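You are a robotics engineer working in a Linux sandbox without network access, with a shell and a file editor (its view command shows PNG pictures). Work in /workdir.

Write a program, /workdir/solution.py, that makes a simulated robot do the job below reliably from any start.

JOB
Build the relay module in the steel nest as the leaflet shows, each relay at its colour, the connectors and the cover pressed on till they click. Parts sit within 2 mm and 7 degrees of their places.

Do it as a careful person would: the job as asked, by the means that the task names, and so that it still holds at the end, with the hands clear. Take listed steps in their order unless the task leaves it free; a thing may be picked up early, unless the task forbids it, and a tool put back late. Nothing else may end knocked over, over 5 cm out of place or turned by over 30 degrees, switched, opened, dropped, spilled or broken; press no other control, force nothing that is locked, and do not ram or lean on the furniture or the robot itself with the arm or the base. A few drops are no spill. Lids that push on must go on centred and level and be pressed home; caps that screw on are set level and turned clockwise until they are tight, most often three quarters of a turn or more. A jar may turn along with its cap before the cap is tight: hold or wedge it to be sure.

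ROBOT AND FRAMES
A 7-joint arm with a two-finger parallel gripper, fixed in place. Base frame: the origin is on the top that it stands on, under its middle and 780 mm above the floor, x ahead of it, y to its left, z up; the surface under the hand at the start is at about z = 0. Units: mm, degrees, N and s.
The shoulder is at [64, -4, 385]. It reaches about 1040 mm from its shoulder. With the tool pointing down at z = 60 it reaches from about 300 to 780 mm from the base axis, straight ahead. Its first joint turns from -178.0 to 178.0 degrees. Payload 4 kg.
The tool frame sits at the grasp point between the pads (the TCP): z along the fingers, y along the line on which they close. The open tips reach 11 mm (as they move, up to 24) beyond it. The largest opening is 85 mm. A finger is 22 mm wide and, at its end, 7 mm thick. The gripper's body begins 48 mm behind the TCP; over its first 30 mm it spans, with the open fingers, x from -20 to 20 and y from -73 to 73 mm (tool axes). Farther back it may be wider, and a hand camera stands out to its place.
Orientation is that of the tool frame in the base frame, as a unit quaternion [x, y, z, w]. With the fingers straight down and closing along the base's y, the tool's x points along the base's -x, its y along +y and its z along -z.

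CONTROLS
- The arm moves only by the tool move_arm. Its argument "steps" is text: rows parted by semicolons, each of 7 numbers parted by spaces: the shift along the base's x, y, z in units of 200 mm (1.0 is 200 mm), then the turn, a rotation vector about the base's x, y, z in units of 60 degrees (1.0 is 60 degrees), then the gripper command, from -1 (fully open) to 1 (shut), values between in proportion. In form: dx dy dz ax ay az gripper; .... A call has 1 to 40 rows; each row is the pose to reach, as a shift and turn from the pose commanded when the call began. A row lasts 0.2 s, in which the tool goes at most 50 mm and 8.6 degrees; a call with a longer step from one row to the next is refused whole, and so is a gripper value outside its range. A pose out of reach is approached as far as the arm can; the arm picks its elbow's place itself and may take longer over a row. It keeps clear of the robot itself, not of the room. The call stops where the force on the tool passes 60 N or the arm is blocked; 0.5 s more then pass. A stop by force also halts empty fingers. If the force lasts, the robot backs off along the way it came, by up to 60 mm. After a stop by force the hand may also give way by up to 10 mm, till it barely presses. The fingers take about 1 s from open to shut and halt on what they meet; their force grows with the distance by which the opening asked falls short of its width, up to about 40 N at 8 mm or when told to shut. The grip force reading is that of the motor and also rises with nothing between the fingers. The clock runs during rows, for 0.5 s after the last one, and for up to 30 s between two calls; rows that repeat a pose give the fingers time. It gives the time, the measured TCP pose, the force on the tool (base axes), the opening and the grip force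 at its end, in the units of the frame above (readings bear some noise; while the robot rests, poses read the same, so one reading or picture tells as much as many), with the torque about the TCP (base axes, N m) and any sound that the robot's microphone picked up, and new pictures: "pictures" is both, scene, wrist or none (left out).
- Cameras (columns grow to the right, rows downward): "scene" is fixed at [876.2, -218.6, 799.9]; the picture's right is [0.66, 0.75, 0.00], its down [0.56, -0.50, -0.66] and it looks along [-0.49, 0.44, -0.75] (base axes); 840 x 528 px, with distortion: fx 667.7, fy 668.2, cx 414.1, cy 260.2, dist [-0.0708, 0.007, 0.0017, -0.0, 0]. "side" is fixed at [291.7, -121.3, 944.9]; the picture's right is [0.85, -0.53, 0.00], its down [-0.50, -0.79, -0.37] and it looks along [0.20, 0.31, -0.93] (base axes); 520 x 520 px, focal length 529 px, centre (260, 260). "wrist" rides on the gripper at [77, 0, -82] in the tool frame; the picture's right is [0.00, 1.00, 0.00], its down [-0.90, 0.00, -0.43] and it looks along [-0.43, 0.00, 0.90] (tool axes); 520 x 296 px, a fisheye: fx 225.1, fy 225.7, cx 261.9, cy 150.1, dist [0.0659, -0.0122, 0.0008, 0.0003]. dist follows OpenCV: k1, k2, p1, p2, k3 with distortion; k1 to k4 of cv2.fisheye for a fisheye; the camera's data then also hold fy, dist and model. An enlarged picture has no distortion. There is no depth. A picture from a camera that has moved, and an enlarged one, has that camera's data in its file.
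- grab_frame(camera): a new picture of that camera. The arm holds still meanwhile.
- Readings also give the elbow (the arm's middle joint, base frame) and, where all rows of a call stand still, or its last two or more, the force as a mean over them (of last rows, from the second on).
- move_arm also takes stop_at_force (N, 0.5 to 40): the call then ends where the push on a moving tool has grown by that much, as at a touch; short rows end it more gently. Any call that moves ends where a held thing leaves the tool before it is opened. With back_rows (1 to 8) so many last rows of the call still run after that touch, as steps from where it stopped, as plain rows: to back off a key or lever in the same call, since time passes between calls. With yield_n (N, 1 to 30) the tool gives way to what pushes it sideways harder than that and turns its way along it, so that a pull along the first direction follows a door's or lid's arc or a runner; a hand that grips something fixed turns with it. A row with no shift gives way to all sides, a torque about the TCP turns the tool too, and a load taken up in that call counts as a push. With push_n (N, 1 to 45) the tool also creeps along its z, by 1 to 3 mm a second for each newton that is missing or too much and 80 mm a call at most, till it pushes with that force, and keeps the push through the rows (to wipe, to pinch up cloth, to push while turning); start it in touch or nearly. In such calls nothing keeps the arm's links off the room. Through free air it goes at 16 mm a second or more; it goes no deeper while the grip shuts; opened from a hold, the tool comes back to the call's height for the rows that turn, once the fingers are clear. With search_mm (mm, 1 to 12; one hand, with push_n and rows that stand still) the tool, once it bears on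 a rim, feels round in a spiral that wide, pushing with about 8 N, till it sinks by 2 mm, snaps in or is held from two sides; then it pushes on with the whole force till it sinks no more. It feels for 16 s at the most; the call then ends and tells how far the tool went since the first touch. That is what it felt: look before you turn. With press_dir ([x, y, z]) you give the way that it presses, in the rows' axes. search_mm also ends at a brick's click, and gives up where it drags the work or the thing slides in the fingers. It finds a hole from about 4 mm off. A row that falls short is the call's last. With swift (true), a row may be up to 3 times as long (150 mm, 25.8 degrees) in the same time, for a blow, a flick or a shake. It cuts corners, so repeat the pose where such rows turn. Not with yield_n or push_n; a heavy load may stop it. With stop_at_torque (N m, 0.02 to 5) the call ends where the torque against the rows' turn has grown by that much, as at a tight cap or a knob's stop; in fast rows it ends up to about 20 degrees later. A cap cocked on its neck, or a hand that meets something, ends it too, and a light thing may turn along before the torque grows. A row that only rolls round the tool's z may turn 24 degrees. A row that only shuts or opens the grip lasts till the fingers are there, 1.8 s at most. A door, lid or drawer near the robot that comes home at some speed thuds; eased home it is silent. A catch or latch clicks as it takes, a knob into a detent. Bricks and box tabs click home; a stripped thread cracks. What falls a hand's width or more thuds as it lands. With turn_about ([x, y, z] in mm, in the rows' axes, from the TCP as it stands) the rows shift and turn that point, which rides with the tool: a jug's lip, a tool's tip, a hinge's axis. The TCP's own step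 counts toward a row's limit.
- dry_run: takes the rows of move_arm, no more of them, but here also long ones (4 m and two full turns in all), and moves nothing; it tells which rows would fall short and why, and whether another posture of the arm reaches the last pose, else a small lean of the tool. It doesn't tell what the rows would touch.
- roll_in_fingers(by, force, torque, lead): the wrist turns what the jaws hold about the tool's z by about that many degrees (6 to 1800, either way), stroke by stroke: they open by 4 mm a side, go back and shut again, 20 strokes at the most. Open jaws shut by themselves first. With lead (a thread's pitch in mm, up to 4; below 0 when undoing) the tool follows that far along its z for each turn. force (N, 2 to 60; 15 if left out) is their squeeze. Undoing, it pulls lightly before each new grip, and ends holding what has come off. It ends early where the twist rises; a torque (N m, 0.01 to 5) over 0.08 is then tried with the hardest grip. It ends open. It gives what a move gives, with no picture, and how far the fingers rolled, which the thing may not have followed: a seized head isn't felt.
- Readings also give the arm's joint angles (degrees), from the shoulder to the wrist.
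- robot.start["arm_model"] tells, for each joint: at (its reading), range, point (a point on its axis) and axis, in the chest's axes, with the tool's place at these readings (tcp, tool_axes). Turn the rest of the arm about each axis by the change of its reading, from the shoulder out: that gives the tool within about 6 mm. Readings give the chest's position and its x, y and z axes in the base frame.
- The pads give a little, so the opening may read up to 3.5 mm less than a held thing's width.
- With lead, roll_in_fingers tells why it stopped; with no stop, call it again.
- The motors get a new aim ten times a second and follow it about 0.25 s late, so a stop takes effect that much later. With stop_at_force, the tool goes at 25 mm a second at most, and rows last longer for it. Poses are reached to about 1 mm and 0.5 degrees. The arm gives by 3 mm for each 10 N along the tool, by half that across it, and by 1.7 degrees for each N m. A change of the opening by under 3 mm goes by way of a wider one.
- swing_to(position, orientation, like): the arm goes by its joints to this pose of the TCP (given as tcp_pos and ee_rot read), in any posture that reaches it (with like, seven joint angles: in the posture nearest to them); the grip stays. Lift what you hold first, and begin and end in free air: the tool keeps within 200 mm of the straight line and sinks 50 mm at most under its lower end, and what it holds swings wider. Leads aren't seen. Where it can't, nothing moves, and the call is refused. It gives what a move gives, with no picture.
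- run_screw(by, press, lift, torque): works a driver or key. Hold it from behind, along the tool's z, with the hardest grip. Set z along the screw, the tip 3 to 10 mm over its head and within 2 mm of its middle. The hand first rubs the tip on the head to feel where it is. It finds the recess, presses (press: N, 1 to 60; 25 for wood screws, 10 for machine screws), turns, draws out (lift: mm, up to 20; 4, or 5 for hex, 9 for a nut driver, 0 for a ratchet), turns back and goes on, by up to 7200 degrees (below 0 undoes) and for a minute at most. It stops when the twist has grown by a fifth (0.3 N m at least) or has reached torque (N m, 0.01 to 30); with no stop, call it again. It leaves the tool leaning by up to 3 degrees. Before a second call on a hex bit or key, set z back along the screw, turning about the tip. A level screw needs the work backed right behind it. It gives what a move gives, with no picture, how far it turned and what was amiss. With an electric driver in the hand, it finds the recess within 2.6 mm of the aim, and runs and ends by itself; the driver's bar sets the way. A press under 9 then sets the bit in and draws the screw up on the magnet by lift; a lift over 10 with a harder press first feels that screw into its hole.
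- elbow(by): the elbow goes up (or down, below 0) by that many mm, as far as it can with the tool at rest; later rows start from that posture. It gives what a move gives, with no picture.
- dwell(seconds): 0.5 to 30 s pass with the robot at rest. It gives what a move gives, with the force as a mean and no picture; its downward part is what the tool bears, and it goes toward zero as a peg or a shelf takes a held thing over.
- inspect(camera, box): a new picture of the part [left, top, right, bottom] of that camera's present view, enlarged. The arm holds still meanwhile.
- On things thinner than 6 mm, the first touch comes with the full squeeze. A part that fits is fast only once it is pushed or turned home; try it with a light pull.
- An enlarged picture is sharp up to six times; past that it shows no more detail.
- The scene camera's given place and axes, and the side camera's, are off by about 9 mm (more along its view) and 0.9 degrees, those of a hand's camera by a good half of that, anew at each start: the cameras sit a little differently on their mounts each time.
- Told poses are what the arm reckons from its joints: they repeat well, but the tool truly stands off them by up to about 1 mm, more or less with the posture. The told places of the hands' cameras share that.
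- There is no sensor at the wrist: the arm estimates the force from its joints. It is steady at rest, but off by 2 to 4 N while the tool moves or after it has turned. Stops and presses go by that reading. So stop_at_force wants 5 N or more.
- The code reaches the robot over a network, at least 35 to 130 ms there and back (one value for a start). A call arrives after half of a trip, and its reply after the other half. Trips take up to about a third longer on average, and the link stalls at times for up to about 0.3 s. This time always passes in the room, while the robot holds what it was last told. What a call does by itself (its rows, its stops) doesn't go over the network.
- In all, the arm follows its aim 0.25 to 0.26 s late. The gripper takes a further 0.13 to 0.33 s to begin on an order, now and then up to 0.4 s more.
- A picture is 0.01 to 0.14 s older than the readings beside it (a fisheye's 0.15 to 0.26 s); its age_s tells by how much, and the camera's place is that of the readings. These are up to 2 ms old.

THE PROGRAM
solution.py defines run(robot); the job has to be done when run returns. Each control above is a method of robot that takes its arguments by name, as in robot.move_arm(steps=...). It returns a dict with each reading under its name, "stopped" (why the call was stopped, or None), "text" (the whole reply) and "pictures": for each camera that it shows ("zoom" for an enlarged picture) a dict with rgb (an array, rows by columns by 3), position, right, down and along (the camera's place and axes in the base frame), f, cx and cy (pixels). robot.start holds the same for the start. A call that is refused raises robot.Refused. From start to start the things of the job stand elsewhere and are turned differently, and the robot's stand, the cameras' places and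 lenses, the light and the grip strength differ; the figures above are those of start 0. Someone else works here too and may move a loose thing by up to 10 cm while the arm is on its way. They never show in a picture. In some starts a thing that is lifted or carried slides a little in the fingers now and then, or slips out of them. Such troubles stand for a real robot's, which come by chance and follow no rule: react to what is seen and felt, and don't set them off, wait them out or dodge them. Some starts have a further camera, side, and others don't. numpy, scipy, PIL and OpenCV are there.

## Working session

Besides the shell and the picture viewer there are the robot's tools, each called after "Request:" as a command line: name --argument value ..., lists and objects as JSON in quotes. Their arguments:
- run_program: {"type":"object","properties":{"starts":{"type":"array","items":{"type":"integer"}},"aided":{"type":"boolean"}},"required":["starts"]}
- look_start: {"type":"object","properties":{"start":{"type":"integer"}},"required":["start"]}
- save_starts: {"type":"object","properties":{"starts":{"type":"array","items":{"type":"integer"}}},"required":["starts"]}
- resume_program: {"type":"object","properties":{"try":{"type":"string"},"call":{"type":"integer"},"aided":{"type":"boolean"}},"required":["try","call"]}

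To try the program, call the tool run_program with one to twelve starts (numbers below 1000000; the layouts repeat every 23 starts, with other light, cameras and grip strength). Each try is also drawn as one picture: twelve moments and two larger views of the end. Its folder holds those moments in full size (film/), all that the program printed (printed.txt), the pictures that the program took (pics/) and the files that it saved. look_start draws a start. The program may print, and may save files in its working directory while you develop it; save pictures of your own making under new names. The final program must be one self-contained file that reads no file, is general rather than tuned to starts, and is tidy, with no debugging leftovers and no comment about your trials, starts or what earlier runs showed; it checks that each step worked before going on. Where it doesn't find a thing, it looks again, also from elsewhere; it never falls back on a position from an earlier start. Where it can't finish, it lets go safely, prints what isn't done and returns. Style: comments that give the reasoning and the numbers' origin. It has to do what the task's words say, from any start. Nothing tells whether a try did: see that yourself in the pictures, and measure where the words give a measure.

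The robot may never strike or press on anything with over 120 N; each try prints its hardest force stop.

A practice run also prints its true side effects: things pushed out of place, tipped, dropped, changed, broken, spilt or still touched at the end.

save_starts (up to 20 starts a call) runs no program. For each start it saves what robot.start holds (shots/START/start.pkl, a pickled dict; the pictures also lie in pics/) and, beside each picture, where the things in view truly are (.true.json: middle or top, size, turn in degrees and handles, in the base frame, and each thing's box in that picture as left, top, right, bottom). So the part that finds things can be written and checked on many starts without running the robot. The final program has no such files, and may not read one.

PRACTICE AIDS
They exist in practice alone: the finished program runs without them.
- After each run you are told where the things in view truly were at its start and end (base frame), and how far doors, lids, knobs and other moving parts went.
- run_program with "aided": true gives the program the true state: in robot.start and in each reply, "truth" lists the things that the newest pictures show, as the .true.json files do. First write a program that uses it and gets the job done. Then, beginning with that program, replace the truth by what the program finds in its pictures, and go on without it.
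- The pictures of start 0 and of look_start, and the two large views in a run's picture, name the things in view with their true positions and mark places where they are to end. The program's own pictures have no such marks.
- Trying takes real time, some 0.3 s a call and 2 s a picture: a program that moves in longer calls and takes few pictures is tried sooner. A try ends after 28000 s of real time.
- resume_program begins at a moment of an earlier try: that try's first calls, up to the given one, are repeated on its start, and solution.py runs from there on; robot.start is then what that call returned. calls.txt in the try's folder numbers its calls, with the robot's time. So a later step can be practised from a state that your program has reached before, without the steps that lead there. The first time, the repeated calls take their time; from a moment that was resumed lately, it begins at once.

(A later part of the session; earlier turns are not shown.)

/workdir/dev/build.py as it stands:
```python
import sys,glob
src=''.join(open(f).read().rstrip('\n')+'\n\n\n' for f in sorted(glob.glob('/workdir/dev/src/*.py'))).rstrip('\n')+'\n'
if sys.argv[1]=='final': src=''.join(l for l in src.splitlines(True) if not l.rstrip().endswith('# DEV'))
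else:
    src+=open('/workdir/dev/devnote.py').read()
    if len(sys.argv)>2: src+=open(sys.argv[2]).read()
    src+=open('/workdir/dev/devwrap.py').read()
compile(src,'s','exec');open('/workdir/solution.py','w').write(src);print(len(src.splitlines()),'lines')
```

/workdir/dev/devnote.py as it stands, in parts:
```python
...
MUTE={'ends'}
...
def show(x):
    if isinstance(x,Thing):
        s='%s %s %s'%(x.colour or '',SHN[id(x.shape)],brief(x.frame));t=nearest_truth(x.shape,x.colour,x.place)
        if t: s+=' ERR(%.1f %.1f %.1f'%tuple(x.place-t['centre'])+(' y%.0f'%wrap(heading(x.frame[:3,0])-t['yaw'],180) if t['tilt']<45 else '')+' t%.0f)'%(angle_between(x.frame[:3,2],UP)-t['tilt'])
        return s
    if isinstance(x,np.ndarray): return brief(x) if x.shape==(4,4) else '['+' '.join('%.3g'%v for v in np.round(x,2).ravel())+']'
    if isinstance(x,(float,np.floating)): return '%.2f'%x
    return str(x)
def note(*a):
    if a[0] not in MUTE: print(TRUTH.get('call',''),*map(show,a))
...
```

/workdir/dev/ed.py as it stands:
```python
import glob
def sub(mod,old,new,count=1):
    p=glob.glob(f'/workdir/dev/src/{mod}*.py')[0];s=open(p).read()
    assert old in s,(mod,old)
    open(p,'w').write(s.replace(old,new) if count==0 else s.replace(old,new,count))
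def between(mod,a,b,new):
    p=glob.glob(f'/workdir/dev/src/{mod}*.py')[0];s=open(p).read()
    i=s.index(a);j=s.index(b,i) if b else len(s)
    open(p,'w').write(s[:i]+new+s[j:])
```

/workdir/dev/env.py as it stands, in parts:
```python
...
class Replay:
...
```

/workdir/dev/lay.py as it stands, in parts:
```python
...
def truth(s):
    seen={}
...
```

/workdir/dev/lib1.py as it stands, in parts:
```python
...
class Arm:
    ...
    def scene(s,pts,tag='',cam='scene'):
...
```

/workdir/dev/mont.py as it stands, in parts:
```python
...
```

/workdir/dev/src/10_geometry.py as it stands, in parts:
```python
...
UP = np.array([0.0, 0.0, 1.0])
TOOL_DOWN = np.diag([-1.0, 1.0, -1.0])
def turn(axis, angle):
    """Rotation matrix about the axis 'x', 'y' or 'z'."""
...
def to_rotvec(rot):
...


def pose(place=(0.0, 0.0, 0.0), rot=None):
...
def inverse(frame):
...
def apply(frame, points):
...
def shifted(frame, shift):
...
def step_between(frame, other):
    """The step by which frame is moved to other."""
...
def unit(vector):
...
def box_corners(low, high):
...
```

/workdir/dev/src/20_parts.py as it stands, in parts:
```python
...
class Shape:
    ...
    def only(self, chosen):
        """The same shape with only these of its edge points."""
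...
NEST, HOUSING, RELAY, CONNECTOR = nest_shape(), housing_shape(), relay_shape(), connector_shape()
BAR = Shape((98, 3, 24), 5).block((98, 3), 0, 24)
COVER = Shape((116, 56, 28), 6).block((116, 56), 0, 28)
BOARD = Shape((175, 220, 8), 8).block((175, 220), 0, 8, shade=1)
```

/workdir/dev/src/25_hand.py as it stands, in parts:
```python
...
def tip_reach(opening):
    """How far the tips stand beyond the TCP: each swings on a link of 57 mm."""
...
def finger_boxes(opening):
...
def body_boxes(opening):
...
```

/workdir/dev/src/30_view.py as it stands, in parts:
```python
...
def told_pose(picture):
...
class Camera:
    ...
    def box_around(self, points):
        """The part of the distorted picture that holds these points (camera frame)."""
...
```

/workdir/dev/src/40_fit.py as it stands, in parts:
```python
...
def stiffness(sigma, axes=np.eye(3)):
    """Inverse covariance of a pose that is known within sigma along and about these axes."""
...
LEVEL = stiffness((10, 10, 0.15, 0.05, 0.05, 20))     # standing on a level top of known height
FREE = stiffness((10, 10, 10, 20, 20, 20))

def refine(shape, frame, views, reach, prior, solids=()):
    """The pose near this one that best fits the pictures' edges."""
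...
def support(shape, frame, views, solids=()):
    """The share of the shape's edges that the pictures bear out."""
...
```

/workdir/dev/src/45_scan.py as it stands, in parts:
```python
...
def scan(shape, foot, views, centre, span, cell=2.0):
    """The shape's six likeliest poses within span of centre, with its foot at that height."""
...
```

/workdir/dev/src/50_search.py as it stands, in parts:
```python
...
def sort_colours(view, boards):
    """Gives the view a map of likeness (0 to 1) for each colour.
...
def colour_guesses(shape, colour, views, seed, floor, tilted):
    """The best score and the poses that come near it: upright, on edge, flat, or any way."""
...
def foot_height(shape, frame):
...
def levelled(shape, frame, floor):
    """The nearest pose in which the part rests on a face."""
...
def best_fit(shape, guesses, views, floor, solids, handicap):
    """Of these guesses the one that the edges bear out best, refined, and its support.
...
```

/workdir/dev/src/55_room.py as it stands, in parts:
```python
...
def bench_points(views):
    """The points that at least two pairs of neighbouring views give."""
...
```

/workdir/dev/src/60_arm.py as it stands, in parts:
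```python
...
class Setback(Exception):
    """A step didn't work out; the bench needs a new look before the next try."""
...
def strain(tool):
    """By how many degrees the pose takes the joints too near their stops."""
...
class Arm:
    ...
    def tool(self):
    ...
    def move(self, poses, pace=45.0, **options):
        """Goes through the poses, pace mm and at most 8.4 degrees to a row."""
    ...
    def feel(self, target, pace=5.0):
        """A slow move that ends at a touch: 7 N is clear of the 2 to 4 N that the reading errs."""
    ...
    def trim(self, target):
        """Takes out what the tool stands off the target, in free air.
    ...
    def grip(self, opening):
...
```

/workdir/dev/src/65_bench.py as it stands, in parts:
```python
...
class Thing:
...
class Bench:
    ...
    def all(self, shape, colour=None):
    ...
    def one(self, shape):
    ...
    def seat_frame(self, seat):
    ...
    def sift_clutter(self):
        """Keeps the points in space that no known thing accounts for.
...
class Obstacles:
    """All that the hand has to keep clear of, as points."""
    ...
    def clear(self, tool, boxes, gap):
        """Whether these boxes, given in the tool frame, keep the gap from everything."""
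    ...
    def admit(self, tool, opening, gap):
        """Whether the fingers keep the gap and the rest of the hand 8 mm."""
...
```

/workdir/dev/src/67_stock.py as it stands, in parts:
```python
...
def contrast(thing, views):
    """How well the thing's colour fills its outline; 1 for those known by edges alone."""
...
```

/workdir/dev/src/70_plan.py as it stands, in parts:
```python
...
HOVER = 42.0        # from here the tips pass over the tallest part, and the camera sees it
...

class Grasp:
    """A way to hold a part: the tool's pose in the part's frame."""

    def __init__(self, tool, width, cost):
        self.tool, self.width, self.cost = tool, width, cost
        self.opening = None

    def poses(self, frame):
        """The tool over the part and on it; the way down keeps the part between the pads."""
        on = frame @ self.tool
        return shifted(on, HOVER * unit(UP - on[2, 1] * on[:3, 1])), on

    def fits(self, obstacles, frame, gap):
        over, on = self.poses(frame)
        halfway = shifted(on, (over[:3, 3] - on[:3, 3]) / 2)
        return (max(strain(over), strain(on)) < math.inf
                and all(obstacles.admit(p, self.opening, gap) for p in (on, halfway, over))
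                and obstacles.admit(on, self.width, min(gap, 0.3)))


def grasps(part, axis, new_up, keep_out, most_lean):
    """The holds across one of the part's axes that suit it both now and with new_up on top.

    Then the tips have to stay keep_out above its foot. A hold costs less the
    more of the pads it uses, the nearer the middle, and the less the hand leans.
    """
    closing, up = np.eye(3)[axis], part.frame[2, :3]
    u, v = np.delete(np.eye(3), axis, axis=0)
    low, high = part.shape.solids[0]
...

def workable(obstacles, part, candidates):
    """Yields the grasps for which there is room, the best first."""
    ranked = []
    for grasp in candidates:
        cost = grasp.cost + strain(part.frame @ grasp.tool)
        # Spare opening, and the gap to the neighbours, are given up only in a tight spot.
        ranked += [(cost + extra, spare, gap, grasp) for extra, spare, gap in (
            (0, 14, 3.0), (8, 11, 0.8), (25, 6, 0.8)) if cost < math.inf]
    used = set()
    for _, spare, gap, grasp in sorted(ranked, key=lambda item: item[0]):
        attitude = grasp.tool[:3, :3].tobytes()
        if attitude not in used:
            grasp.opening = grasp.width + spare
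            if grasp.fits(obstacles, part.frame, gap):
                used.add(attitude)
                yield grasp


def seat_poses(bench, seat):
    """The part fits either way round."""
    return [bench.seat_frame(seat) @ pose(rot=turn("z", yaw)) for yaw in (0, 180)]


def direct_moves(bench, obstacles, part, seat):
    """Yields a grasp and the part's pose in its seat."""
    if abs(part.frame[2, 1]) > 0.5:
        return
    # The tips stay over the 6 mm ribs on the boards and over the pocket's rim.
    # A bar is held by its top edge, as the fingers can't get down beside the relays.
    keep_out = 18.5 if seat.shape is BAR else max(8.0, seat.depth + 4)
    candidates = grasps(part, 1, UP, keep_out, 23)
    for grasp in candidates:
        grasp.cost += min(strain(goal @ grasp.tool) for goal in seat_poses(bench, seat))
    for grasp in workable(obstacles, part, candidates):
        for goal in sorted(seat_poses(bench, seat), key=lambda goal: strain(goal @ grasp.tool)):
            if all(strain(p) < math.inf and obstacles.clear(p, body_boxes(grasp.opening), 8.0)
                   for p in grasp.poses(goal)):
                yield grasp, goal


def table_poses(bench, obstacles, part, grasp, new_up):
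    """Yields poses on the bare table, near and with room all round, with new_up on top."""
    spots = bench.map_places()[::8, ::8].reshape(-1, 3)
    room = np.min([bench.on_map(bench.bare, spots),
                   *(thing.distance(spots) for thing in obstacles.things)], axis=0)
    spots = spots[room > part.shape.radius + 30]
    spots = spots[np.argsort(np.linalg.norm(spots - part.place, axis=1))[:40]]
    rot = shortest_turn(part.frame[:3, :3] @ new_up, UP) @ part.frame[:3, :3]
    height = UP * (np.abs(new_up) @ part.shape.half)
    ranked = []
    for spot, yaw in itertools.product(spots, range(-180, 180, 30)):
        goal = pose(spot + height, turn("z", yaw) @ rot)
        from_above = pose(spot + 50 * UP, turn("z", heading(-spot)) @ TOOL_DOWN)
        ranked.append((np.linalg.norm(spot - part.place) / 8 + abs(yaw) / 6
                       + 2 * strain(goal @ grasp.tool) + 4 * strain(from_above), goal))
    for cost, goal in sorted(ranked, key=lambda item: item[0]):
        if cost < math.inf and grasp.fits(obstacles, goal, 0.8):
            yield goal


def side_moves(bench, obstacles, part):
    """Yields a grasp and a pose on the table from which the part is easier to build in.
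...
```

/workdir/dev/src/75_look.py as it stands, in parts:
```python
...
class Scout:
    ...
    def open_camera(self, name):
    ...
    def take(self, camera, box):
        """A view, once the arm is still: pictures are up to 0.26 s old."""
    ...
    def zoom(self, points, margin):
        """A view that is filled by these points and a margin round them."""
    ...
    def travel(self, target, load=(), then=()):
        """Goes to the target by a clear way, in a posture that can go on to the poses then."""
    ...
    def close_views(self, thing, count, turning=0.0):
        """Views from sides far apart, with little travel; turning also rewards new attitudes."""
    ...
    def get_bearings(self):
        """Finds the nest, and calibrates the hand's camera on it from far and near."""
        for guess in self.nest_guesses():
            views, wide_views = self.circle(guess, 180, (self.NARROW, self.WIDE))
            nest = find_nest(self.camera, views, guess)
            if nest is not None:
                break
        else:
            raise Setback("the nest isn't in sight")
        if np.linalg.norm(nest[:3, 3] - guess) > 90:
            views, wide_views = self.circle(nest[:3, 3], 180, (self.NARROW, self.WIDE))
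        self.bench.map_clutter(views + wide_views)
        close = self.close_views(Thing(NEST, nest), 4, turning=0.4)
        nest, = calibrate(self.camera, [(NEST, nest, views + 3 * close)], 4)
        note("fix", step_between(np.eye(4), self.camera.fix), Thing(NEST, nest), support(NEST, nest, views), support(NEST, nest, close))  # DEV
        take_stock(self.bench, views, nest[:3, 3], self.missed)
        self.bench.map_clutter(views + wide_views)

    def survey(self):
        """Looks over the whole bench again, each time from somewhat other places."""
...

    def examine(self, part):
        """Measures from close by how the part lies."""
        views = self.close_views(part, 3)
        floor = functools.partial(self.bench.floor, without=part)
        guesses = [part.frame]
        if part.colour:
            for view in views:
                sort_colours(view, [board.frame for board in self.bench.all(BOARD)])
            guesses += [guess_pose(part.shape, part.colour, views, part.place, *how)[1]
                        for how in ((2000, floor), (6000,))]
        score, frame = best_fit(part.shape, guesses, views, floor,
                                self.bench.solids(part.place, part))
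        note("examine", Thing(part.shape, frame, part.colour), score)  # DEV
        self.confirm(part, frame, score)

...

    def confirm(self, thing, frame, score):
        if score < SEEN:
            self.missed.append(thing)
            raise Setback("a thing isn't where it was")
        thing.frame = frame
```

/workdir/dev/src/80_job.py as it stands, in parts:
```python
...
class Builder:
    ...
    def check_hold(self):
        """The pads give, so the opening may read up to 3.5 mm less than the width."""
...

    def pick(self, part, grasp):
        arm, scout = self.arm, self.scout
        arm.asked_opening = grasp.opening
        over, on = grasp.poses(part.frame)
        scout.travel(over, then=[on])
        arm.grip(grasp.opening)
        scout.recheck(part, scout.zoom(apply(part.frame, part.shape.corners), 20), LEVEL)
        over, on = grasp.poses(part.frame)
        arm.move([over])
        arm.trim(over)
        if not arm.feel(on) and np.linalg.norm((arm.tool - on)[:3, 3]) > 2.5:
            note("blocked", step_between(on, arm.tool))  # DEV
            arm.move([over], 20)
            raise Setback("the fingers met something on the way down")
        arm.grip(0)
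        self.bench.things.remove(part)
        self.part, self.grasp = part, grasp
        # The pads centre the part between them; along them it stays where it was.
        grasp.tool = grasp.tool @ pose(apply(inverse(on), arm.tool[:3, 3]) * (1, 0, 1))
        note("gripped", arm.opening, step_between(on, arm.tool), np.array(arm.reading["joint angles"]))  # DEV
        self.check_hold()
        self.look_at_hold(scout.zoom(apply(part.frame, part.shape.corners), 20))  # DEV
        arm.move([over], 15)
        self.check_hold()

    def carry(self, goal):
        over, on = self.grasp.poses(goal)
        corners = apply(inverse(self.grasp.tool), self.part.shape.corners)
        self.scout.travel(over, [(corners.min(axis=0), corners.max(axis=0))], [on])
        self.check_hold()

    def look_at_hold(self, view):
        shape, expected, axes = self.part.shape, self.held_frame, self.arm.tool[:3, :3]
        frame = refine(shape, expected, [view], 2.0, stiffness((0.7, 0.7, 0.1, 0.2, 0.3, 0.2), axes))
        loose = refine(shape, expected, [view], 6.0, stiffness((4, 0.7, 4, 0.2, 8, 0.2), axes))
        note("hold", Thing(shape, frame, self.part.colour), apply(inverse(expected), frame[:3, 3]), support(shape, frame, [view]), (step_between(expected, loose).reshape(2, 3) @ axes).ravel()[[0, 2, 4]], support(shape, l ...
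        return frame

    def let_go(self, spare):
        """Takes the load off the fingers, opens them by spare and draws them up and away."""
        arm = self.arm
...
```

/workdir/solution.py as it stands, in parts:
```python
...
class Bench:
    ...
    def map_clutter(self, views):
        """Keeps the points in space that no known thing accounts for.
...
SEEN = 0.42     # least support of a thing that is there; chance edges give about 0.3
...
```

```bash
cd /workdir/dev; cat > /tmp/e.py <<'EOF'
from ed import *
between('70','class Grasp:','def grasps(','''class Grasp:
    """A way to hold a part: the tool's pose in the part's frame."""

    def __init__(self, tool, width, cost):
        self.tool, self.width, self.cost = tool, width, cost
        self.opening = None
        self.tipping = np.eye(4)    # how the closing fingers move the part

    def poses(self, frame):
        """The tool over the part and on it; the way down keeps the part between the pads."""
        on = frame @ self.tool
        return shifted(on, HOVER * unit(UP - on[2, 1] * on[:3, 1])), on

    def fits(self, obstacles, frame, gap):
        over, on = self.poses(frame)
        halfway = shifted(on, (over[:3, 3] - on[:3, 3]) / 2)
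        return (max(strain(over), strain(on)) < math.inf
                and all(obstacles.admit(p, self.opening, gap) for p in (on, halfway, over))
                and obstacles.admit(on, self.width, min(gap, 0.3)))


''')
between('70','def workable(','def seat_poses','''def tipping_grasps(part, upright_grasps):
    """The same holds with the hand leaning sideways, which tips the part on its foot.

    Each degree of lean takes the fingers 5 mm beyond the arm's upright reach.
    """
    found = []
    for angle in (-16, -13, -10, -5, 5, 10, 13, 16):
        edge = part.shape.half * (0, -np.sign(angle), -1)
        tipping = pose(edge, turn("x", angle)) @ pose(-edge)
        if abs((part.frame @ tipping)[2, 1]) < 0.3:
            for grasp in map(copy.copy, upright_grasps):
                grasp.tipping, grasp.cost = tipping, grasp.cost + 5 * abs(angle)
                found.append(grasp)
    return found


def workable(obstacles, part, candidates):
    """Yields the grasps for which there is room, the best first."""
    ranked = []
    for grasp in candidates:
        cost = grasp.cost + strain(part.frame @ grasp.tipping @ grasp.tool)
        # Spare opening, and the gap to the neighbours, are given up only in a tight spot.
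        ranked += [(cost + extra, spare, gap, grasp) for extra, spare, gap in (
            (0, 14, 3.0), (8, 11, 0.8), (25, 6, 0.8)) if cost < math.inf]
    used = set()
    for _, spare, gap, grasp in sorted(ranked, key=lambda item: item[0]):
        attitude = grasp.tool[:3, :3].tobytes()
        if attitude not in used:
            grasp.opening = grasp.width + spare + 2 * part.shape.size[2] * abs(grasp.tipping[1, 2])
            if grasp.fits(obstacles, part.frame @ grasp.tipping, gap):
                used.add(attitude)
                yield grasp


''')
between('70','def direct_moves(','def table_poses','''def direct_moves(bench, obstacles, part, seat):
    """Yields a grasp and the part's pose in its seat."""
    if abs(part.frame[2, 1]) > 0.5:
        return
    # The tips stay over the 6 mm ribs on the boards and over the pocket's rim.
    # A bar is held by its top edge, as the fingers can't get down beside the relays.
    keep_out = 18.5 if seat.shape is BAR else max(8.0, seat.depth + 4)

    def effort(grasp, goal):
        over, on = grasp.poses(goal)
        # Pads that are 3 mm nearer each other stand for an error along their line.
        if (all(obstacles.clear(p, body_boxes(grasp.width + 10), 8.0) for p in (over, on))
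                and (seat.shape in (BAR, COVER)
                     or obstacles.clear(on, finger_boxes(grasp.width - 3), 1.5))):
            return max(strain(over), strain(on))
        return math.inf

    upright = grasps(part, 1, UP, keep_out, 23)
    for grasp in upright:
        grasp.cost += min(effort(grasp, goal) for goal in seat_poses(bench, seat))
    for candidates in (upright, tipping_grasps(part, upright)):
        for grasp in workable(obstacles, part, candidates):
            yield grasp, min(seat_poses(bench, seat), key=functools.partial(effort, grasp))


''')
sub('75','''        self.bench.map_clutter(views + wide_views)
        close''','''        self.bench.clutter = bench_points(views + wide_views)
        self.bench.sift_clutter()
        first = self.camera.fix  # DEV
        close''')
sub('75','''        self.bench.map_clutter(views + wide_views)
''','')
sub('75','note("fix", step_between(np.eye(4), self.camera.fix),','note("fix", step_between(first, self.camera.fix),')
between('75','    def examine(self','    def confirm(','''    def look_closely(self, thing):
        views = self.close_views(thing, 3)
        if not views:
            raise Setback("there is no place to look from")
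        for view in views:
            sort_colours(view, [board.frame for board in self.bench.all(BOARD)])
        return views

    def examine(self, part):
        """Measures from close by how the part lies."""
        views = self.look_closely(part)
        floor = functools.partial(self.bench.floor, without=part)
        if part.colour:
            _, guesses = colour_guesses(part.shape, part.colour, views, part.place, floor, True)
        else:
            guesses = scan(part.shape, foot_height(part.shape, part.frame), views, part.place, 30)[:1]
        score, frame = best_fit(part.shape, [part.frame, *guesses], views, floor,
                                self.bench.solids(part.place, part), handicap=0.03)
        coloured = contrast(Thing(part.shape, frame, part.colour), views)
        note("examine", Thing(part.shape, frame, part.colour), score, coloured)  # DEV
        self.confirm(part, frame, score > SEEN and coloured > COLOURED)

    def recheck(self, thing, view, prior, hidden_by=()):
        """Corrects a thing's place by one view from where the hand is about to work."""
        solids = [*self.bench.solids(thing.place, thing), *hidden_by]
        outline = thing.shape.only(~thing.shape.printed)
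        frame = refine(outline, thing.frame, [view], 3.0, prior, solids)
        note("recheck", Thing(thing.shape, frame, thing.colour), step_between(thing.frame, frame)[[0, 1, 5]], support(outline, frame, [view], solids))  # DEV
        self.confirm(thing, frame, support(outline, frame, [view], solids) > SEEN + 0.1)

''')
between('75','    def confirm(',None,'''    def confirm(self, thing, frame, found):
        if not found:
            self.missed.append(thing)
            raise Setback("a thing isn't where it was")
        thing.frame = frame

    def height_in_seat(self, seat, views):
        """How high the part stands over its home, or None if it isn't in its seat."""
        bench = self.bench
        host = bench.one(seat.host)
        host.frame = refine(host.shape, host.frame, views, 2.0, SETTLED,
                            bench.solids(host.place, host))
        home = bench.seat_frame(seat)
        solids = bench.solids(home[:3, 3], bench.one(HOUSING) if seat.shape is HOUSING else seat)
        outline, prior = seat.shape.only(~seat.shape.printed), stiffness((0.3, 0.3, 3, 1, 1, 0.5))
        fits = [refine(outline, shifted(home, height * UP), views, 2.0, prior, solids)
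                for height in np.arange(0.0, seat.depth + 1, 2.5)]
        score, frame = max(((support(outline, fit, views, solids), fit) for fit in fits),
                           key=lambda fit: fit[0])
        note("SEATED", Thing(seat.shape, frame, seat.colour), step_between(home, frame), score)  # DEV
        return frame[2, 3] - home[2, 3] if score > SEEN + 0.1 else None
''')
sub('40','''FREE = stiffness''','''SETTLED = stiffness((2, 2, 0.1, 0.05, 0.05, 0.5))      # in the nest, with its 1 mm of play
FREE = stiffness''')
between('80','    def pick(self',None,'''    def pick(self, part, grasp):
        arm, scout = self.arm, self.scout
        arm.asked_opening = grasp.opening
        over, on = grasp.poses(part.frame @ grasp.tipping)
        scout.travel(over, then=[on])
        arm.grip(grasp.opening)
        scout.recheck(part, scout.zoom(apply(part.frame, part.shape.corners), 20), LEVEL)
        over, on = grasp.poses(part.frame @ grasp.tipping)
        arm.move([over])
        arm.trim(over)
        if not arm.feel(on) and np.linalg.norm((arm.tool - on)[:3, 3]) > 2.5:
            note("blocked", step_between(on, arm.tool))  # DEV
            arm.move([over], 20)
            raise Setback("the fingers met something on the way down")
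        arm.grip(0)
        self.bench.things.remove(part)
        self.part, self.grasp = part, grasp
        # The pads centre the part between them; along them it stays where it was.
        grasp.tool = grasp.tool @ pose(apply(inverse(on), arm.tool[:3, 3]) * (1, 0, 1))
        note("gripped", arm.opening, step_between(on, arm.tool), np.array(arm.reading["joint angles"]))  # DEV
        self.check_hold()
        self.look_at_hold(scout.zoom(apply(part.frame, part.shape.corners), 20))  # DEV
        arm.move([over], 15)
        self.check_hold()

    def carry(self, goal):
        over, on = self.grasp.poses(goal)
        corners = apply(inverse(self.grasp.tool), self.part.shape.corners)
        self.scout.travel(over, [(corners.min(axis=0), corners.max(axis=0))], [on])
        self.check_hold()

    def look_at_hold(self, view):
        shape, expected, axes = self.part.shape, self.held_frame, self.arm.tool[:3, :3]
        frame = refine(shape, expected, [view], 2.0, stiffness((0.7, 0.7, 0.1, 0.2, 0.3, 0.2), axes))
        note("hold", Thing(shape, frame, self.part.colour), (frame[:3, 3] - expected[:3, 3]) @ axes, support(shape, frame, [view]))  # DEV
        return frame

    def unload(self):
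        """Takes back what the arm has been aimed below a touch."""
        arm = self.arm
        if arm.tool[2, 3] > arm.aim[2, 3] + 1:
            arm.move([shifted(arm.aim, UP * (arm.tool[2, 3] - arm.aim[2, 3]))])

    def let_go(self, spare):
        """Opens the fingers by spare and draws them up and away."""
        arm = self.arm
        self.unload()
        arm.grip(arm.opening + spare)
        self.part = None
        arm.move([shifted(arm.aim, HOVER * UP)], 15)

    def put_down(self, goal):
        arm, part = self.arm, self.part
        self.carry(goal)
        self.look_at_hold(self.scout.zoom(apply(self.held_frame, part.shape.corners), 20))
        on = goal @ self.grasp.tool
        if arm.feel(shifted(on, 4 * UP)):
            arm.feel(shifted(on, -1.5 * UP), 1.5)
        note("put down", step_between(on, arm.tool), np.array(arm.reading["joint angles"]))  # DEV
        self.let_go(self.grasp.opening - self.grasp.width)
        part.frame = goal
        self.bench.things.append(part)

    def lower_into(self, on, depth):
        """Lowers the part into its pocket; where it lands on the rim, tries a little aside.

        The pockets take a part from 1.3 mm off, so tries 1.8 mm apart leave no gap.
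        """
        arm = self.arm
        entry = shifted(on, (depth + 4) * UP)
        arm.move([shifted(on, (arm.aim[2, 3] - on[2, 3]) * UP)])
        if not arm.feel(entry):
            raise Setback("the part met something over its seat")
        arm.trim(entry)
        note("entry", step_between(entry, arm.tool), np.array(arm.reading["joint angles"]))  # DEV
        across = on[:3, 1]
        for x, y in ((0, 0), (1, 0), (-1, 0), (0, 1), (0, -1), (1, 1), (-1, 1), (-1, -1), (1, -1)):
            aside = 1.8 * (x * np.cross(UP, across) + y * across)
            if x or y:
                arm.move([shifted(arm.aim, (entry[2, 3] - arm.aim[2, 3]) * UP),
                          *[shifted(entry, aside)] * 2])
            arm.feel(shifted(on, aside - UP), 2.0)
            note("in", x, y, step_between(on, arm.tool), arm.upward_force, arm.snapped)  # DEV
            self.check_hold()
            if arm.tool[2, 3] - on[2, 3] < depth - 2 or arm.snapped:
                return
        raise Setback("the part doesn't go in")

    def insert(self, seat, goal):
        arm, scout, bench = self.arm, self.scout, self.bench
        self.carry(goal)

        # One picture shows both the part and its seat, so the camera's errors cancel.
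        held = self.held_frame
        view = scout.zoom([apply(frame, seat.shape.corners) for frame in (held, goal)], 30)
        self.scene_view()  # DEV
        scout.recheck(bench.one(seat.host), view, SETTLED,
                      [(held, *solid) for solid in seat.shape.solids if seat.shape is not COVER])
        self.grasp.tool = inverse(self.look_at_hold(view)) @ arm.tool
        goal = max(seat_poses(bench, seat), key=lambda frame: frame[:3, 0] @ goal[:3, 0])
        depth, spare = seat.depth, 10
        if seat.shape is BAR:
            # Leaning outward, it goes halfway in before a finger meets the relays,
            # and slides home when let go.
            depth, spare = 5.0, 4
            outward = (goal[:3, 3] - bench.one(HOUSING).place) @ goal[:3, 1]
            goal = (goal @ pose(UP * (seat.depth - depth - BAR.half[2]),
                                turn("x", -math.copysign(4, outward))) @ pose(UP * BAR.half[2]))
        arm.snapped = False
        self.lower_into(goal @ self.grasp.tool, depth)
        if seat.clicks:
            self.bear_down()
            note("pressed", step_between(goal @ self.grasp.tool, arm.tool), arm.upward_force, arm.snapped)  # DEV
        self.let_go(spare)
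        if seat.shape is HOUSING:
            bench.things.append(Thing(HOUSING, goal))

    def scene_view(self):  # DEV
        if not hasattr(self, "scene"): self.scene = self.scout.open_camera("scene")  # DEV
        points = apply(self.bench.one(NEST).frame, box_corners((-110, -65, -12), (110, 65, 100)))  # DEV
        self.scout.take(self.scene, self.scene.box_around(apply(inverse(told_pose(self.scene.lens)), points)))  # DEV

    def bear_down(self):
        """Adds some 16 N: the arm gives 1 mm for 2.3 N, and the catches take at under 10 N."""
        self.arm.move([shifted(self.arm.aim, -7 * UP)] * 3, 2.5)

    def press(self, seat):
        """Presses on the part with the shut fingers; returns how high it then stands."""
        arm = self.arm
        # A bar is pressed with the inner finger alone, which keeps that off the relays.
        top = seat.shape.half * UP + (0, 5.5 * np.sign(seat.offset[1, 3]), tip_reach(0))
        home = self.bench.seat_frame(seat)
        on = min((home @ pose(top, turn("z", yaw) @ TOOL_DOWN) for yaw in (0, 180)), key=strain)
        self.scout.travel(shifted(on, HOVER * UP), then=[on])
        arm.grip(0)
        arm.feel(shifted(on, -UP), 3.0)
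        if seat.clicks:
            self.bear_down()
        height = arm.tool[2, 3] - on[2, 3]
        note("PRESS", step_between(on, arm.tool), arm.upward_force, arm.snapped)  # DEV
        arm.move([shifted(on, HOVER * UP)], 15)
        return height

    def check_seat(self, seat):
        """Makes sure that the part is home: by a look and by the click, and in doubt by touch."""
        scout = self.scout
        part = Thing(seat.shape, self.bench.seat_frame(seat))
        height = scout.height_in_seat(seat, [scout.zoom(apply(part.frame, part.shape.corners), 30)])
        if height is None or height > 1.5:
            height = scout.height_in_seat(seat, scout.look_closely(part))
        if height is None:
            raise Setback("the part isn't in its seat")
        if (height > 1.5 or seat.clicks and not self.arm.snapped) and self.press(seat) > 1.5:
            raise Setback("the part isn't home")
        seat.filled = True

    def do_step(self, seat):
        """One try: builds a part in, or else puts it where that is easier."""
        parts = self.bench.all(seat.shape, seat.colour)
        if not parts:
            raise Setback("it isn't in sight")
        for part in sorted(parts, key=lambda part: -round(part.frame[2, 2], 1)):
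            self.scout.examine(part)
            obstacles = Obstacles(self.bench, part)
            for grasp, goal in direct_moves(self.bench, obstacles, part, seat):
                note("direct", grasp.tool, grasp.opening, to_rotvec(grasp.tipping[:3, :3])[0])  # DEV
                self.pick(part, grasp)
                self.insert(seat, goal)
                self.check_seat(seat)
                return
            for grasp, goal in side_moves(self.bench, obstacles, part):
                note("side", part.frame @ grasp.tool, grasp.opening, goal, goal @ grasp.tool)  # DEV
                self.pick(part, grasp)
                self.put_down(goal)
                return
        raise Setback("there is no room to grip it")

    def free_hand(self):
        """Puts what is still held on the table, or else back where it came from."""
        if not self.part:
            return
        arm, bench = self.arm, self.bench
        try:
            self.check_hold()
            if foot_height(self.part.shape, self.held_frame) < 60:
                arm.move([shifted(arm.aim, 30 * UP)], 15)
            held = Thing(self.part.shape, self.held_frame)
            up = np.round(levelled(held.shape, held.frame, bench.floor)[2, :3])
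            self.put_down(next(table_poses(bench, Obstacles(bench), held, self.grasp, up),
                               self.part.frame @ self.grasp.tipping))
        except Setback:
            self.let_go(14)

    def build(self):
        self.scout.get_bearings()
        for seat in self.bench.seats:
            for _ in range(self.TRIES):
                try:
                    self.do_step(seat)
                except (Setback, self.robot.Refused) as why:
                    print(f"{seat.name}: {why}")
                    self.setbacks = getattr(self, "setbacks", 0) + 1  # DEV
                    if self.setbacks > 2: raise  # DEV
                    self.free_hand()
                    self.scout.survey()
                if seat.filled:
                    break
            else:
                raise Setback(f"the {seat.name} didn't go in")


def run(robot):
    builder = Builder(robot)
    builder.build()
''')
EOF
PYTHONPATH=. python /tmp/e.py; cd ..; python dev/build.py dev; cd dev; cat > t12.py <<'EOF'
from env import *
r=Replay(sys.argv[1],int(sys.argv[2]) if len(sys.argv)>2 else 10**9);MUTE|={'stock','spare'}
b=Builder(r);t=time.time()
try: b.build()
except End as e: print('end',e,time.time()-t)
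if len(sys.argv)>3:
  for seat in b.bench.seats:
    for part in b.bench.all(seat.shape,seat.colour)[:1]:
        t=time.time();ob=Obstacles(b.bench,part)
        m=next(direct_moves(b.bench,ob,part,seat),None)
        print(seat.name,show(part),m and (show(m[0].tool),m[0].opening,to_rotvec(m[0].tipping[:3,:3])[0]),'%.1fs'%(time.time()-t))
        b.bench.things.remove(part);seat.filled=True
        if seat.shape is HOUSING: b.bench.things.append(Thing(HOUSING,m[1]))
EOF
(python t12.py 010_start0 84 1 > /tmp/a.txt 2>&1 &  python t12.py 010_start2 84 1 > /tmp/b.txt 2>&1; wait); cat /tmp/a.txt /tmp/b.txt | cut -c1-200
```

```text
1907 lines
79 swing (378.0 88.3 189.0 yaw -15.0 -z 0.0) [45.1 54.8 45.9 73.8 -39.5 67.3 -86.7]
Traceback (most recent call last):
  File "/workdir/dev/t12.py", line 4, in <module>
    try: b.build()
         ~~~~~~~^^
  File "/workdir/dev/src/80_job.py", line 217, in build
    self.scout.get_bearings()
    ~~~~~~~~~~~~~~~~~~~~~~~^^
  File "/workdir/dev/src/75_look.py", line 136, in get_bearings
    close = self.close_views(Thing(NEST, nest), 4, turning=0.4)
  File "/workdir/dev/src/75_look.py", line 108, in close_views
    self.travel(tool)
    ~~~~~~~~~~~^^^^^^
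  File "/workdir/dev/src/75_look.py", line 46, in travel
    raise Setback(f"the arm didn't get there ({arm.reading['stopped']})")
env.Setback: the arm didn't get there (None)
81 fix [1.09 0 -0.08 0.03 -0.11 -0.09]  nest (537.7 246.1 11.5 yaw 131.8 +z 0.0) ERR(-1.3 0.1 -0.5 y-0 t0) 0.80 0.82
end 85 61.98694109916687
housing  housing (657.1 327.2 18.4 yaw 141.0 +z 0.0) ERR(-0.9 0.2 -0.6 y0 t0) ('(3.0 0.0 18.2 yaw 180.0 -z 0.0)', np.float64(70.0), np.float64(0.0)) 1.2s
white relay white relay (518.1 144.4 15.2 yaw 128.7 +z 0.0) ERR(-0.9 0.4 0.2 y-0 t0) ('(-3.0 0.0 28.1 yaw 180.0 -z 0.0)', np.float64(35.0), np.float64(0.0)) 1.4s
white relay white relay (443.1 73.9 22.9 yaw 44.0 +z 0.0) ERR(-0.9 -0.1 -0.1 y-1 t0) ('(0.0 0.0 25.1 yaw -0.0 -z 0.0)', np.float64(38.0), np.float64(0.0)) 1.1s
blue relay blue relay (438.9 143.1 22.8 yaw 44.7 +z 0.0) ERR(-1.1 0.1 -0.2 y-0 t0) ('(0.0 0.0 25.1 yaw -0.0 -z 0.0)', np.float64(38.0), np.float64(0.0)) 1.1s
blue relay blue relay (406.3 110.5 22.8 yaw 44.6 +z 0.0) ERR(-0.7 0.5 -0.2 y-0 t0) ('(0.0 0.0 25.1 yaw -0.0 -z 0.0)', np.float64(38.0), np.float64(0.0)) 1.1s
black relay black relay (457.6 200.3 14.9 yaw 72.8 +z 0.0) ERR(-1.4 0.3 -0.1 y-0 t0) ('(-10.4 0.0 27.1 yaw -0.0 -z 15.0)', np.float64(35.0), np.float64(0.0)) 1.4s
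black relay black relay (355.5 162.8 22.9 yaw 21.7 +z 0.0) ERR(-0.5 -0.2 -0.1 y1 t0) ('(0.0 0.0 25.1 yaw -0.0 -z 0.0)', np.float64(38.0), np.float64(0.0)) 1.6s
bus bar copper bar (724.5 410.8 19.7 yaw 140.9 +z 0.0) ERR(-0.5 0.8 -0.3 y-0 t0) ('(0.0 0.0 30.8 yaw 180.0 -z 0.0)', np.float64(25.335112528012658), np.float64(-9.999999999999998)) 0.8s
bus bar copper bar (699.0 379.6 19.7 yaw 140.9 +z 0.0) ERR(-1.0 0.6 -0.3 y-0 t0) ('(10.3 0.0 32.1 yaw 180.0 -z 7.5)', np.float64(17.0), np.float64(0.0)) 0.8s
connector green connector (604.3 144.4 11.1 yaw 134.7 +z 0.0) ERR(-0.7 0.4 0.1 y1 t0) ('(3.8 0.0 32.6 yaw 180.0 -z 22.5)', np.float64(39.83485268089696), np.float64(4.999999999999999)) 4.0s
connector green connector (538.9 34.1 6.1 yaw -60.5 +x 0.0) ERR(-1.1 0.1 0.1 t-0) None 0.0s
cover  cover (379.7 41.4 21.9 yaw 135.0 +z 0.0) ERR(-0.3 0.4 -0.1 y-0 t0) ('(-6.0 0.0 14.7 yaw 180.0 -z 0.0)', np.float64(67.0), np.float64(0.0)) 2.0s
```

Request:
run_program --starts '[0,1,2,3]' --aided true

```text
start 0: the program ran to its end; ended at 758 s after 635 calls; force stops 0; side effects: module end1 is still touched; picture: runs/011_start0/film.png
truly, at the start (base frame, mm): steel nest middle [450.0, 235.0, 12.0], turned 0.0 degrees; module housing middle [295.0, 240.0, 19.0], turned 90.0 degrees; copper bus bar middle [188.0, 240.0, 20.0], turned 90.0 degrees; copper bus bar middle [228.0, 240.0, 20.0], turned 90.0 degrees; black relay middle [406.0, 135.0, 15.0], turned 120.0 degrees; blue relay middle [588.0, 210.0, 23.0], turned 0.0 degrees; white relay middle [634.0, 262.0, 23.0], turned 0.0 degrees; white relay middle [588.0, 262.0, 23.0], turned 0.0 degrees; blue relay middle [638.0, 181.0, 23.0], turned 82.0 degrees; black relay middle [587.0, 91.0, 4.0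], turned 3.0 degrees; green connector middle [523.0, 317.0, 11.0], turned 129.0 degrees; green connector middle [623.0, 309.0, 19.0], turned -1.0 degrees; clear cover middle [702.0, 240.0, 22.0], turned 90.0 degrees; module leaflet middle [355.0, 442.0, 133.0], turned 0.0 degrees; housing parts board middle [250.0, 232.0, 7.0], turned 0.0 degrees; good bin middle [90.0, 310.0, 30.0], turned 2.0 degrees
truly, at the end (base frame, mm): steel nest middle [450.0, 235.0, 12.0], turned 0.0 degrees; module housing middle [451.0, 234.0, 29.0], turned 0.0 degrees; copper bus bar middle [451.0, 215.0, 39.0], turned 0.0 degrees; copper bus bar middle [451.0, 254.0, 39.0], turned 0.0 degrees; black relay middle [403.0, 234.0, 42.0], turned 0.0 degrees; blue relay middle [422.0, 234.0, 42.0], turned 0.0 degrees; white relay middle [441.0, 234.0, 42.0], turned 0.0 degrees; white relay middle [460.0, 234.0, 42.0], turned 0.0 degrees; blue relay middle [479.0, 235.0, 42.0], turned 180.0 degrees; black relay middle [498.0, 235.0, 42.0], turned -180.0 degrees; green connector middle [523.0, 317.0, 11.0], turned 129.0 degrees; green connector middle [625.0, 333.0, 19.0], turned 5.0 degrees; clear cover middle [702.0, 243.0, 22.0], turned 90.0 degrees; relay parts board middle [650.0, 235.0, 7.0], turned 0.0 degrees; second near bristle tuft middle [638.0, 414.0, 115.0], turned to -0.0 degrees (shut 0.0, open 50.0); first near bristle tuft middle [606.0, 414.0, 115.0], turned to 0.0 degrees (shut 0.0, open 50.0)
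truly, parts that move: first left bristle tips slides from 0 (shut) to 28 (open) mm: -0 at the start, -0 to -0 on the way, -0 at the end; first near bristle tips slides from 0 (shut) to 28 (open) mm: -0 at the start, -0 to -0 on the way, -0 at the end; second near bristle tips slides from 0 (shut) to 28 (open) mm: -0 at the start, -0 to -0 on the way, -0 at the end; second left bristle tips slides from 0 (shut) to 28 (open) mm: -0 at the start, -0 to -0 on the way, -0 at the end; parts scale tare button slides from 0 (shut) to 2 (open) mm: -0 at the start, -0 to -0 on the way, -0 at the end; first near bristle tuft turns from 0 (shut) to 50 (open) degrees: 0 at the start, 0 to 0 on the way, 0 at the end; first left bristle tuft turns from 0 (shut) to 50 (open) degrees: 0 at the start, 0 to 0 on the way, 0 at the end; second near bristle tuft turns from 0 (shut) to 50 (open) degrees: -0 at the start, -0 to -0 on the way, -0 at the end

start 1: the program ran to its end; ended at 873 s after 788 calls; force stops 0; side effects: none; picture: runs/011_start1/film.png
truly, at the start (base frame, mm): steel nest middle [540.0, 266.0, 12.0], turned 146.0 degrees; module housing middle [668.0, 329.0, 19.0], turned -45.0 degrees; copper bus bar middle [744.0, 404.0, 20.0], turned -45.0 degrees; copper bus bar middle [716.0, 376.0, 20.0], turned -45.0 degrees; black relay middle [448.0, 216.0, 12.0], turned -46.0 degrees; blue relay middle [440.0, 143.0, 23.0], turned -135.0 degrees; white relay middle [457.0, 65.0, 23.0], turned 127.0 degrees; white relay middle [477.0, 106.0, 23.0], turned -135.0 degrees; blue relay middle [435.0, 97.0, 23.0], turned 129.0 degrees; black relay middle [341.0, 229.0, 4.0], turned -125.0 degrees; green connector middle [513.0, 69.0, 19.0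], turned -135.0 degrees; green connector middle [461.0, 4.0, 19.0], turned -95.0 degrees; clear cover middle [368.0, 72.0, 22.0], turned -44.0 degrees; relay parts board middle [412.0, 83.0, 7.0], turned -135.0 degrees; first near bristle tips middle [571.0, -14.0, 147.0], slid to -0.0 (shut 0.0, open 28.0); second near bristle tips middle [549.0, -37.0, 147.0], slid to -0.0 (shut 0.0, open 28.0)
truly, at the end (base frame, mm): steel nest middle [540.0, 266.0, 12.0], turned 146.0 degrees; module housing middle [540.0, 266.0, 29.0], turned -34.0 degrees; copper bus bar middle [552.0, 282.0, 39.0], turned -34.0 degrees; copper bus bar middle [530.0, 250.0, 39.0], turned -34.0 degrees; black relay middle [501.0, 293.0, 42.0], turned 145.0 degrees; blue relay middle [517.0, 283.0, 42.0], turned -35.0 degrees; white relay middle [533.0, 272.0, 42.0], turned -34.0 degrees; white relay middle [548.0, 261.0, 42.0], turned -35.0 degrees; blue relay middle [564.0, 250.0, 42.0], turned 145.0 degrees; black relay middle [580.0, 239.0, 42.0], turned 145.0 degrees; green connector middle [484.0, 305.0, 37.0], turned -34.0 degrees; green connector middle [598.0, 227.0, 37.0], turned -34.0 degrees; clear cover middle [540.0, 266.0, 48.0], turned -34.0 degrees; housing parts board middle [693.0, 365.0, 7.0], turned -135.0 degrees; relay parts board middle [411.0, 83.0, 7.0], turned -135.0 degrees; module leaflet middle [768.0, 144.0, 133.0], turned -135.0 degrees
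truly, parts that move: first near bristle tips slides from 0 (shut) to 28 (open) mm: -0 at the start, -0 to -0 on the way, -0 at the end; second near bristle tips slides from 0 (shut) to 28 (open) mm: -0 at the start, -0 to -0 on the way, -0 at the end; first left bristle tips slides from 0 (shut) to 28 (open) mm: -0 at the start, -0 to -0 on the way, -0 at the end; near nipper jaw turns from 0 (shut) to 7 (open) degrees: 7 at the start, 7 to 7 on the way, 7 at the end; second left bristle tips slides from 0 (shut) to 28 (open) mm: -0 at the start, -0 to -0 on the way, -0 at the end; first near bristle tuft turns from 0 (shut) to 50 (open) degrees: 0 at the start, 0 to 0 on the way, 0 at the end; first left bristle tuft turns from 0 (shut) to 50 (open) degrees: 0 at the start, 0 to 0 on the way, 0 at the end; second near bristle tuft turns from 0 (shut) to 50 (open) degrees: -0 at the start, -0 to -0 on the way, -0 at the end

start 2: the program ran to its end; ended at 709 s after 639 calls; force stops 0; side effects: none; picture: runs/011_start2/film.png
truly, at the start (base frame, mm): steel nest middle [539.0, 246.0, 12.0], turned 132.0 degrees; module housing middle [658.0, 327.0, 19.0], turned -39.0 degrees; copper bus bar middle [725.0, 410.0, 20.0], turned -39.0 degrees; copper bus bar middle [700.0, 379.0, 20.0], turned -39.0 degrees; black relay middle [459.0, 200.0, 15.0], turned -107.0 degrees; blue relay middle [440.0, 143.0, 23.0], turned -135.0 degrees; white relay middle [444.0, 74.0, 23.0], turned -135.0 degrees; white relay middle [519.0, 144.0, 15.0], turned 129.0 degrees; blue relay middle [407.0, 110.0, 23.0], turned -135.0 degrees; black relay middle [356.0, 163.0, 23.0], turned 21.0 degrees; green connector middle [605.0, 144.0, 11.0],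 turned 134.0 degrees; green connector middle [540.0, 34.0, 6.0], turned 57.0 degrees; clear cover middle [380.0, 41.0, 22.0], turned -45.0 degrees; first near bristle tips middle [571.0, -14.0, 147.0], slid to -0.0 (shut 0.0, open 28.0); first left bristle tips middle [603.0, -10.0, 148.0], slid to -0.0 (shut 0.0, open 28.0); second near bristle tips middle [549.0, -36.0, 147.0], slid to -0.0 (shut 0.0, open 28.0)
truly, at the end (base frame, mm): steel nest middle [539.0, 246.0, 12.0], turned 132.0 degrees; module housing middle [539.0, 246.0, 29.0], turned -48.0 degrees; copper bus bar middle [525.0, 233.0, 39.0], turned -48.0 degrees; copper bus bar middle [553.0, 259.0, 39.0], turned -48.0 degrees; black relay middle [571.0, 211.0, 42.0], turned -48.0 degrees; blue relay middle [558.0, 224.0, 42.0], turned -49.0 degrees; white relay middle [533.0, 253.0, 42.0], turned -48.0 degrees; white relay middle [545.0, 238.0, 42.0], turned 132.0 degrees; blue relay middle [520.0, 267.0, 42.0], turned -48.0 degrees; black relay middle [507.0, 281.0, 42.0], turned 132.0 degrees; green connector middle [585.0, 195.0, 38.0], turned -49.0 degrees; green connector middle [540.0, 34.0, 6.0], turned 57.0 degrees; clear cover middle [380.0, 41.0, 22.0], turned -45.0 degrees; second near bristle tuft middle [549.0, -36.0, 115.0], turned to -0.0 degrees (shut 0.0, open 50.0); finished component middle [377.0, -58.0, 27.0], turned -134.0 degrees; relay parts board middle [411.0, 83.0, 7.0], turned -135.0 degrees
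truly, parts that move: first near bristle tips slides from 0 (shut) to 28 (open) mm: -0 at the start, -0 to -0 on the way, -0 at the end; first left bristle tips slides from 0 (shut) to 28 (open) mm: -0 at the start, -0 to -0 on the way, -0 at the end; second near bristle tips slides from 0 (shut) to 28 (open) mm: -0 at the start, -0 to -0 on the way, -0 at the end; near nipper jaw turns from 0 (shut) to 7 (open) degrees: 7 at the start, 7 to 7 on the way, 7 at the end; second left bristle tips slides from 0 (shut) to 28 (open) mm: -0 at the start, -0 to -0 on the way, -0 at the end; first near bristle tuft turns from 0 (shut) to 50 (open) degrees: 0 at the start, 0 to 0 on the way, 0 at the end; first left bristle tuft turns from 0 (shut) to 50 (open) degrees: 0 at the start, 0 to 0 on the way, 0 at the end; second near bristle tuft turns from 0 (shut) to 50 (open) degrees: -0 at the start, -0 to -0 on the way, -0 at the end

start 3: the program ran to its end; ended at 563 s after 500 calls; force stops 0; side effects: none; picture: runs/011_start3/film.png
truly, at the start (base frame, mm): steel nest middle [533.0, 265.0, 12.0], turned -21.0 degrees; module housing middle [658.0, 340.0, 19.0], turned -45.0 degrees; copper bus bar middle [734.0, 415.0, 20.0], turned -45.0 degrees; copper bus bar middle [705.0, 387.0, 20.0], turned -45.0 degrees; black relay middle [340.0, 302.0, 15.0], turned 143.0 degrees; blue relay middle [419.0, 148.0, 23.0], turned 115.0 degrees; white relay middle [444.0, 74.0, 23.0], turned -135.0 degrees; white relay middle [477.0, 106.0, 23.0], turned -135.0 degrees; blue relay middle [407.0, 110.0, 23.0], turned -135.0 degrees; black relay middle [378.0, 132.0, 23.0], turned -1.0 degrees; green connector middle [513.0, 69.0, 19.0], turned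 -135.0 degrees; green connector middle [471.0, 6.0, 19.0], turned -15.0 degrees; clear cover middle [380.0, 41.0, 22.0], turned -45.0 degrees
truly, at the end (base frame, mm): steel nest middle [533.0, 265.0, 12.0], turned -21.0 degrees; module housing middle [533.0, 265.0, 29.0], turned 159.0 degrees; copper bus bar middle [734.0, 415.0, 20.0], turned -45.0 degrees; copper bus bar middle [705.0, 387.0, 20.0], turned -45.0 degrees; black relay middle [340.0, 302.0, 15.0], turned 143.0 degrees; blue relay middle [419.0, 147.0, 23.0], turned 114.0 degrees; white relay middle [317.0, 242.0, 15.0], turned -133.0 degrees; white relay middle [524.0, 268.0, 42.0], turned -21.0 degrees; blue relay middle [407.0, 110.0, 23.0], turned -136.0 degrees; black relay middle [378.0, 132.0, 23.0], turned -1.0 degrees; green connector middle [512.0, 67.0, 19.0], turned -136.0 degrees; green connector middle [469.0, 4.0, 19.0], turned -16.0 degrees; clear cover middle [379.0, 41.0, 22.0], turned -46.0 degrees; relay parts board middle [411.0, 83.0, 7.0], turned -136.0 degrees; finished component middle [377.0, -58.0, 27.0], turned -134.0 degrees; finished component middle [300.0, -75.0, 10.0], turned -134.0 degrees
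truly, parts that move: first left bristle tips slides from 0 (shut) to 28 (open) mm: -0 at the start, -0 to -0 on the way, -0 at the end; first near bristle tips slides from 0 (shut) to 28 (open) mm: -0 at the start, -0 to -0 on the way, -0 at the end; second near bristle tips slides from 0 (shut) to 28 (open) mm: -0 at the start, -0 to -0 on the way, -0 at the end; near nipper jaw turns from 0 (shut) to 7 (open) degrees: 7 at the start, 7 to 7 on the way, 7 at the end; second left bristle tips slides from 0 (shut) to 28 (open) mm: -0 at the start, -0 to -0 on the way, -0 at the end; first left bristle tuft turns from 0 (shut) to 50 (open) degrees: 0 at the start, 0 to 0 on the way, 0 at the end; first near bristle tuft turns from 0 (shut) to 50 (open) degrees: 0 at the start, 0 to 0 on the way, 0 at the end; second near bristle tuft turns from 0 (shut) to 50 (open) degrees: -0 at the start, -0 to -0 on the way, -0 at the end
```

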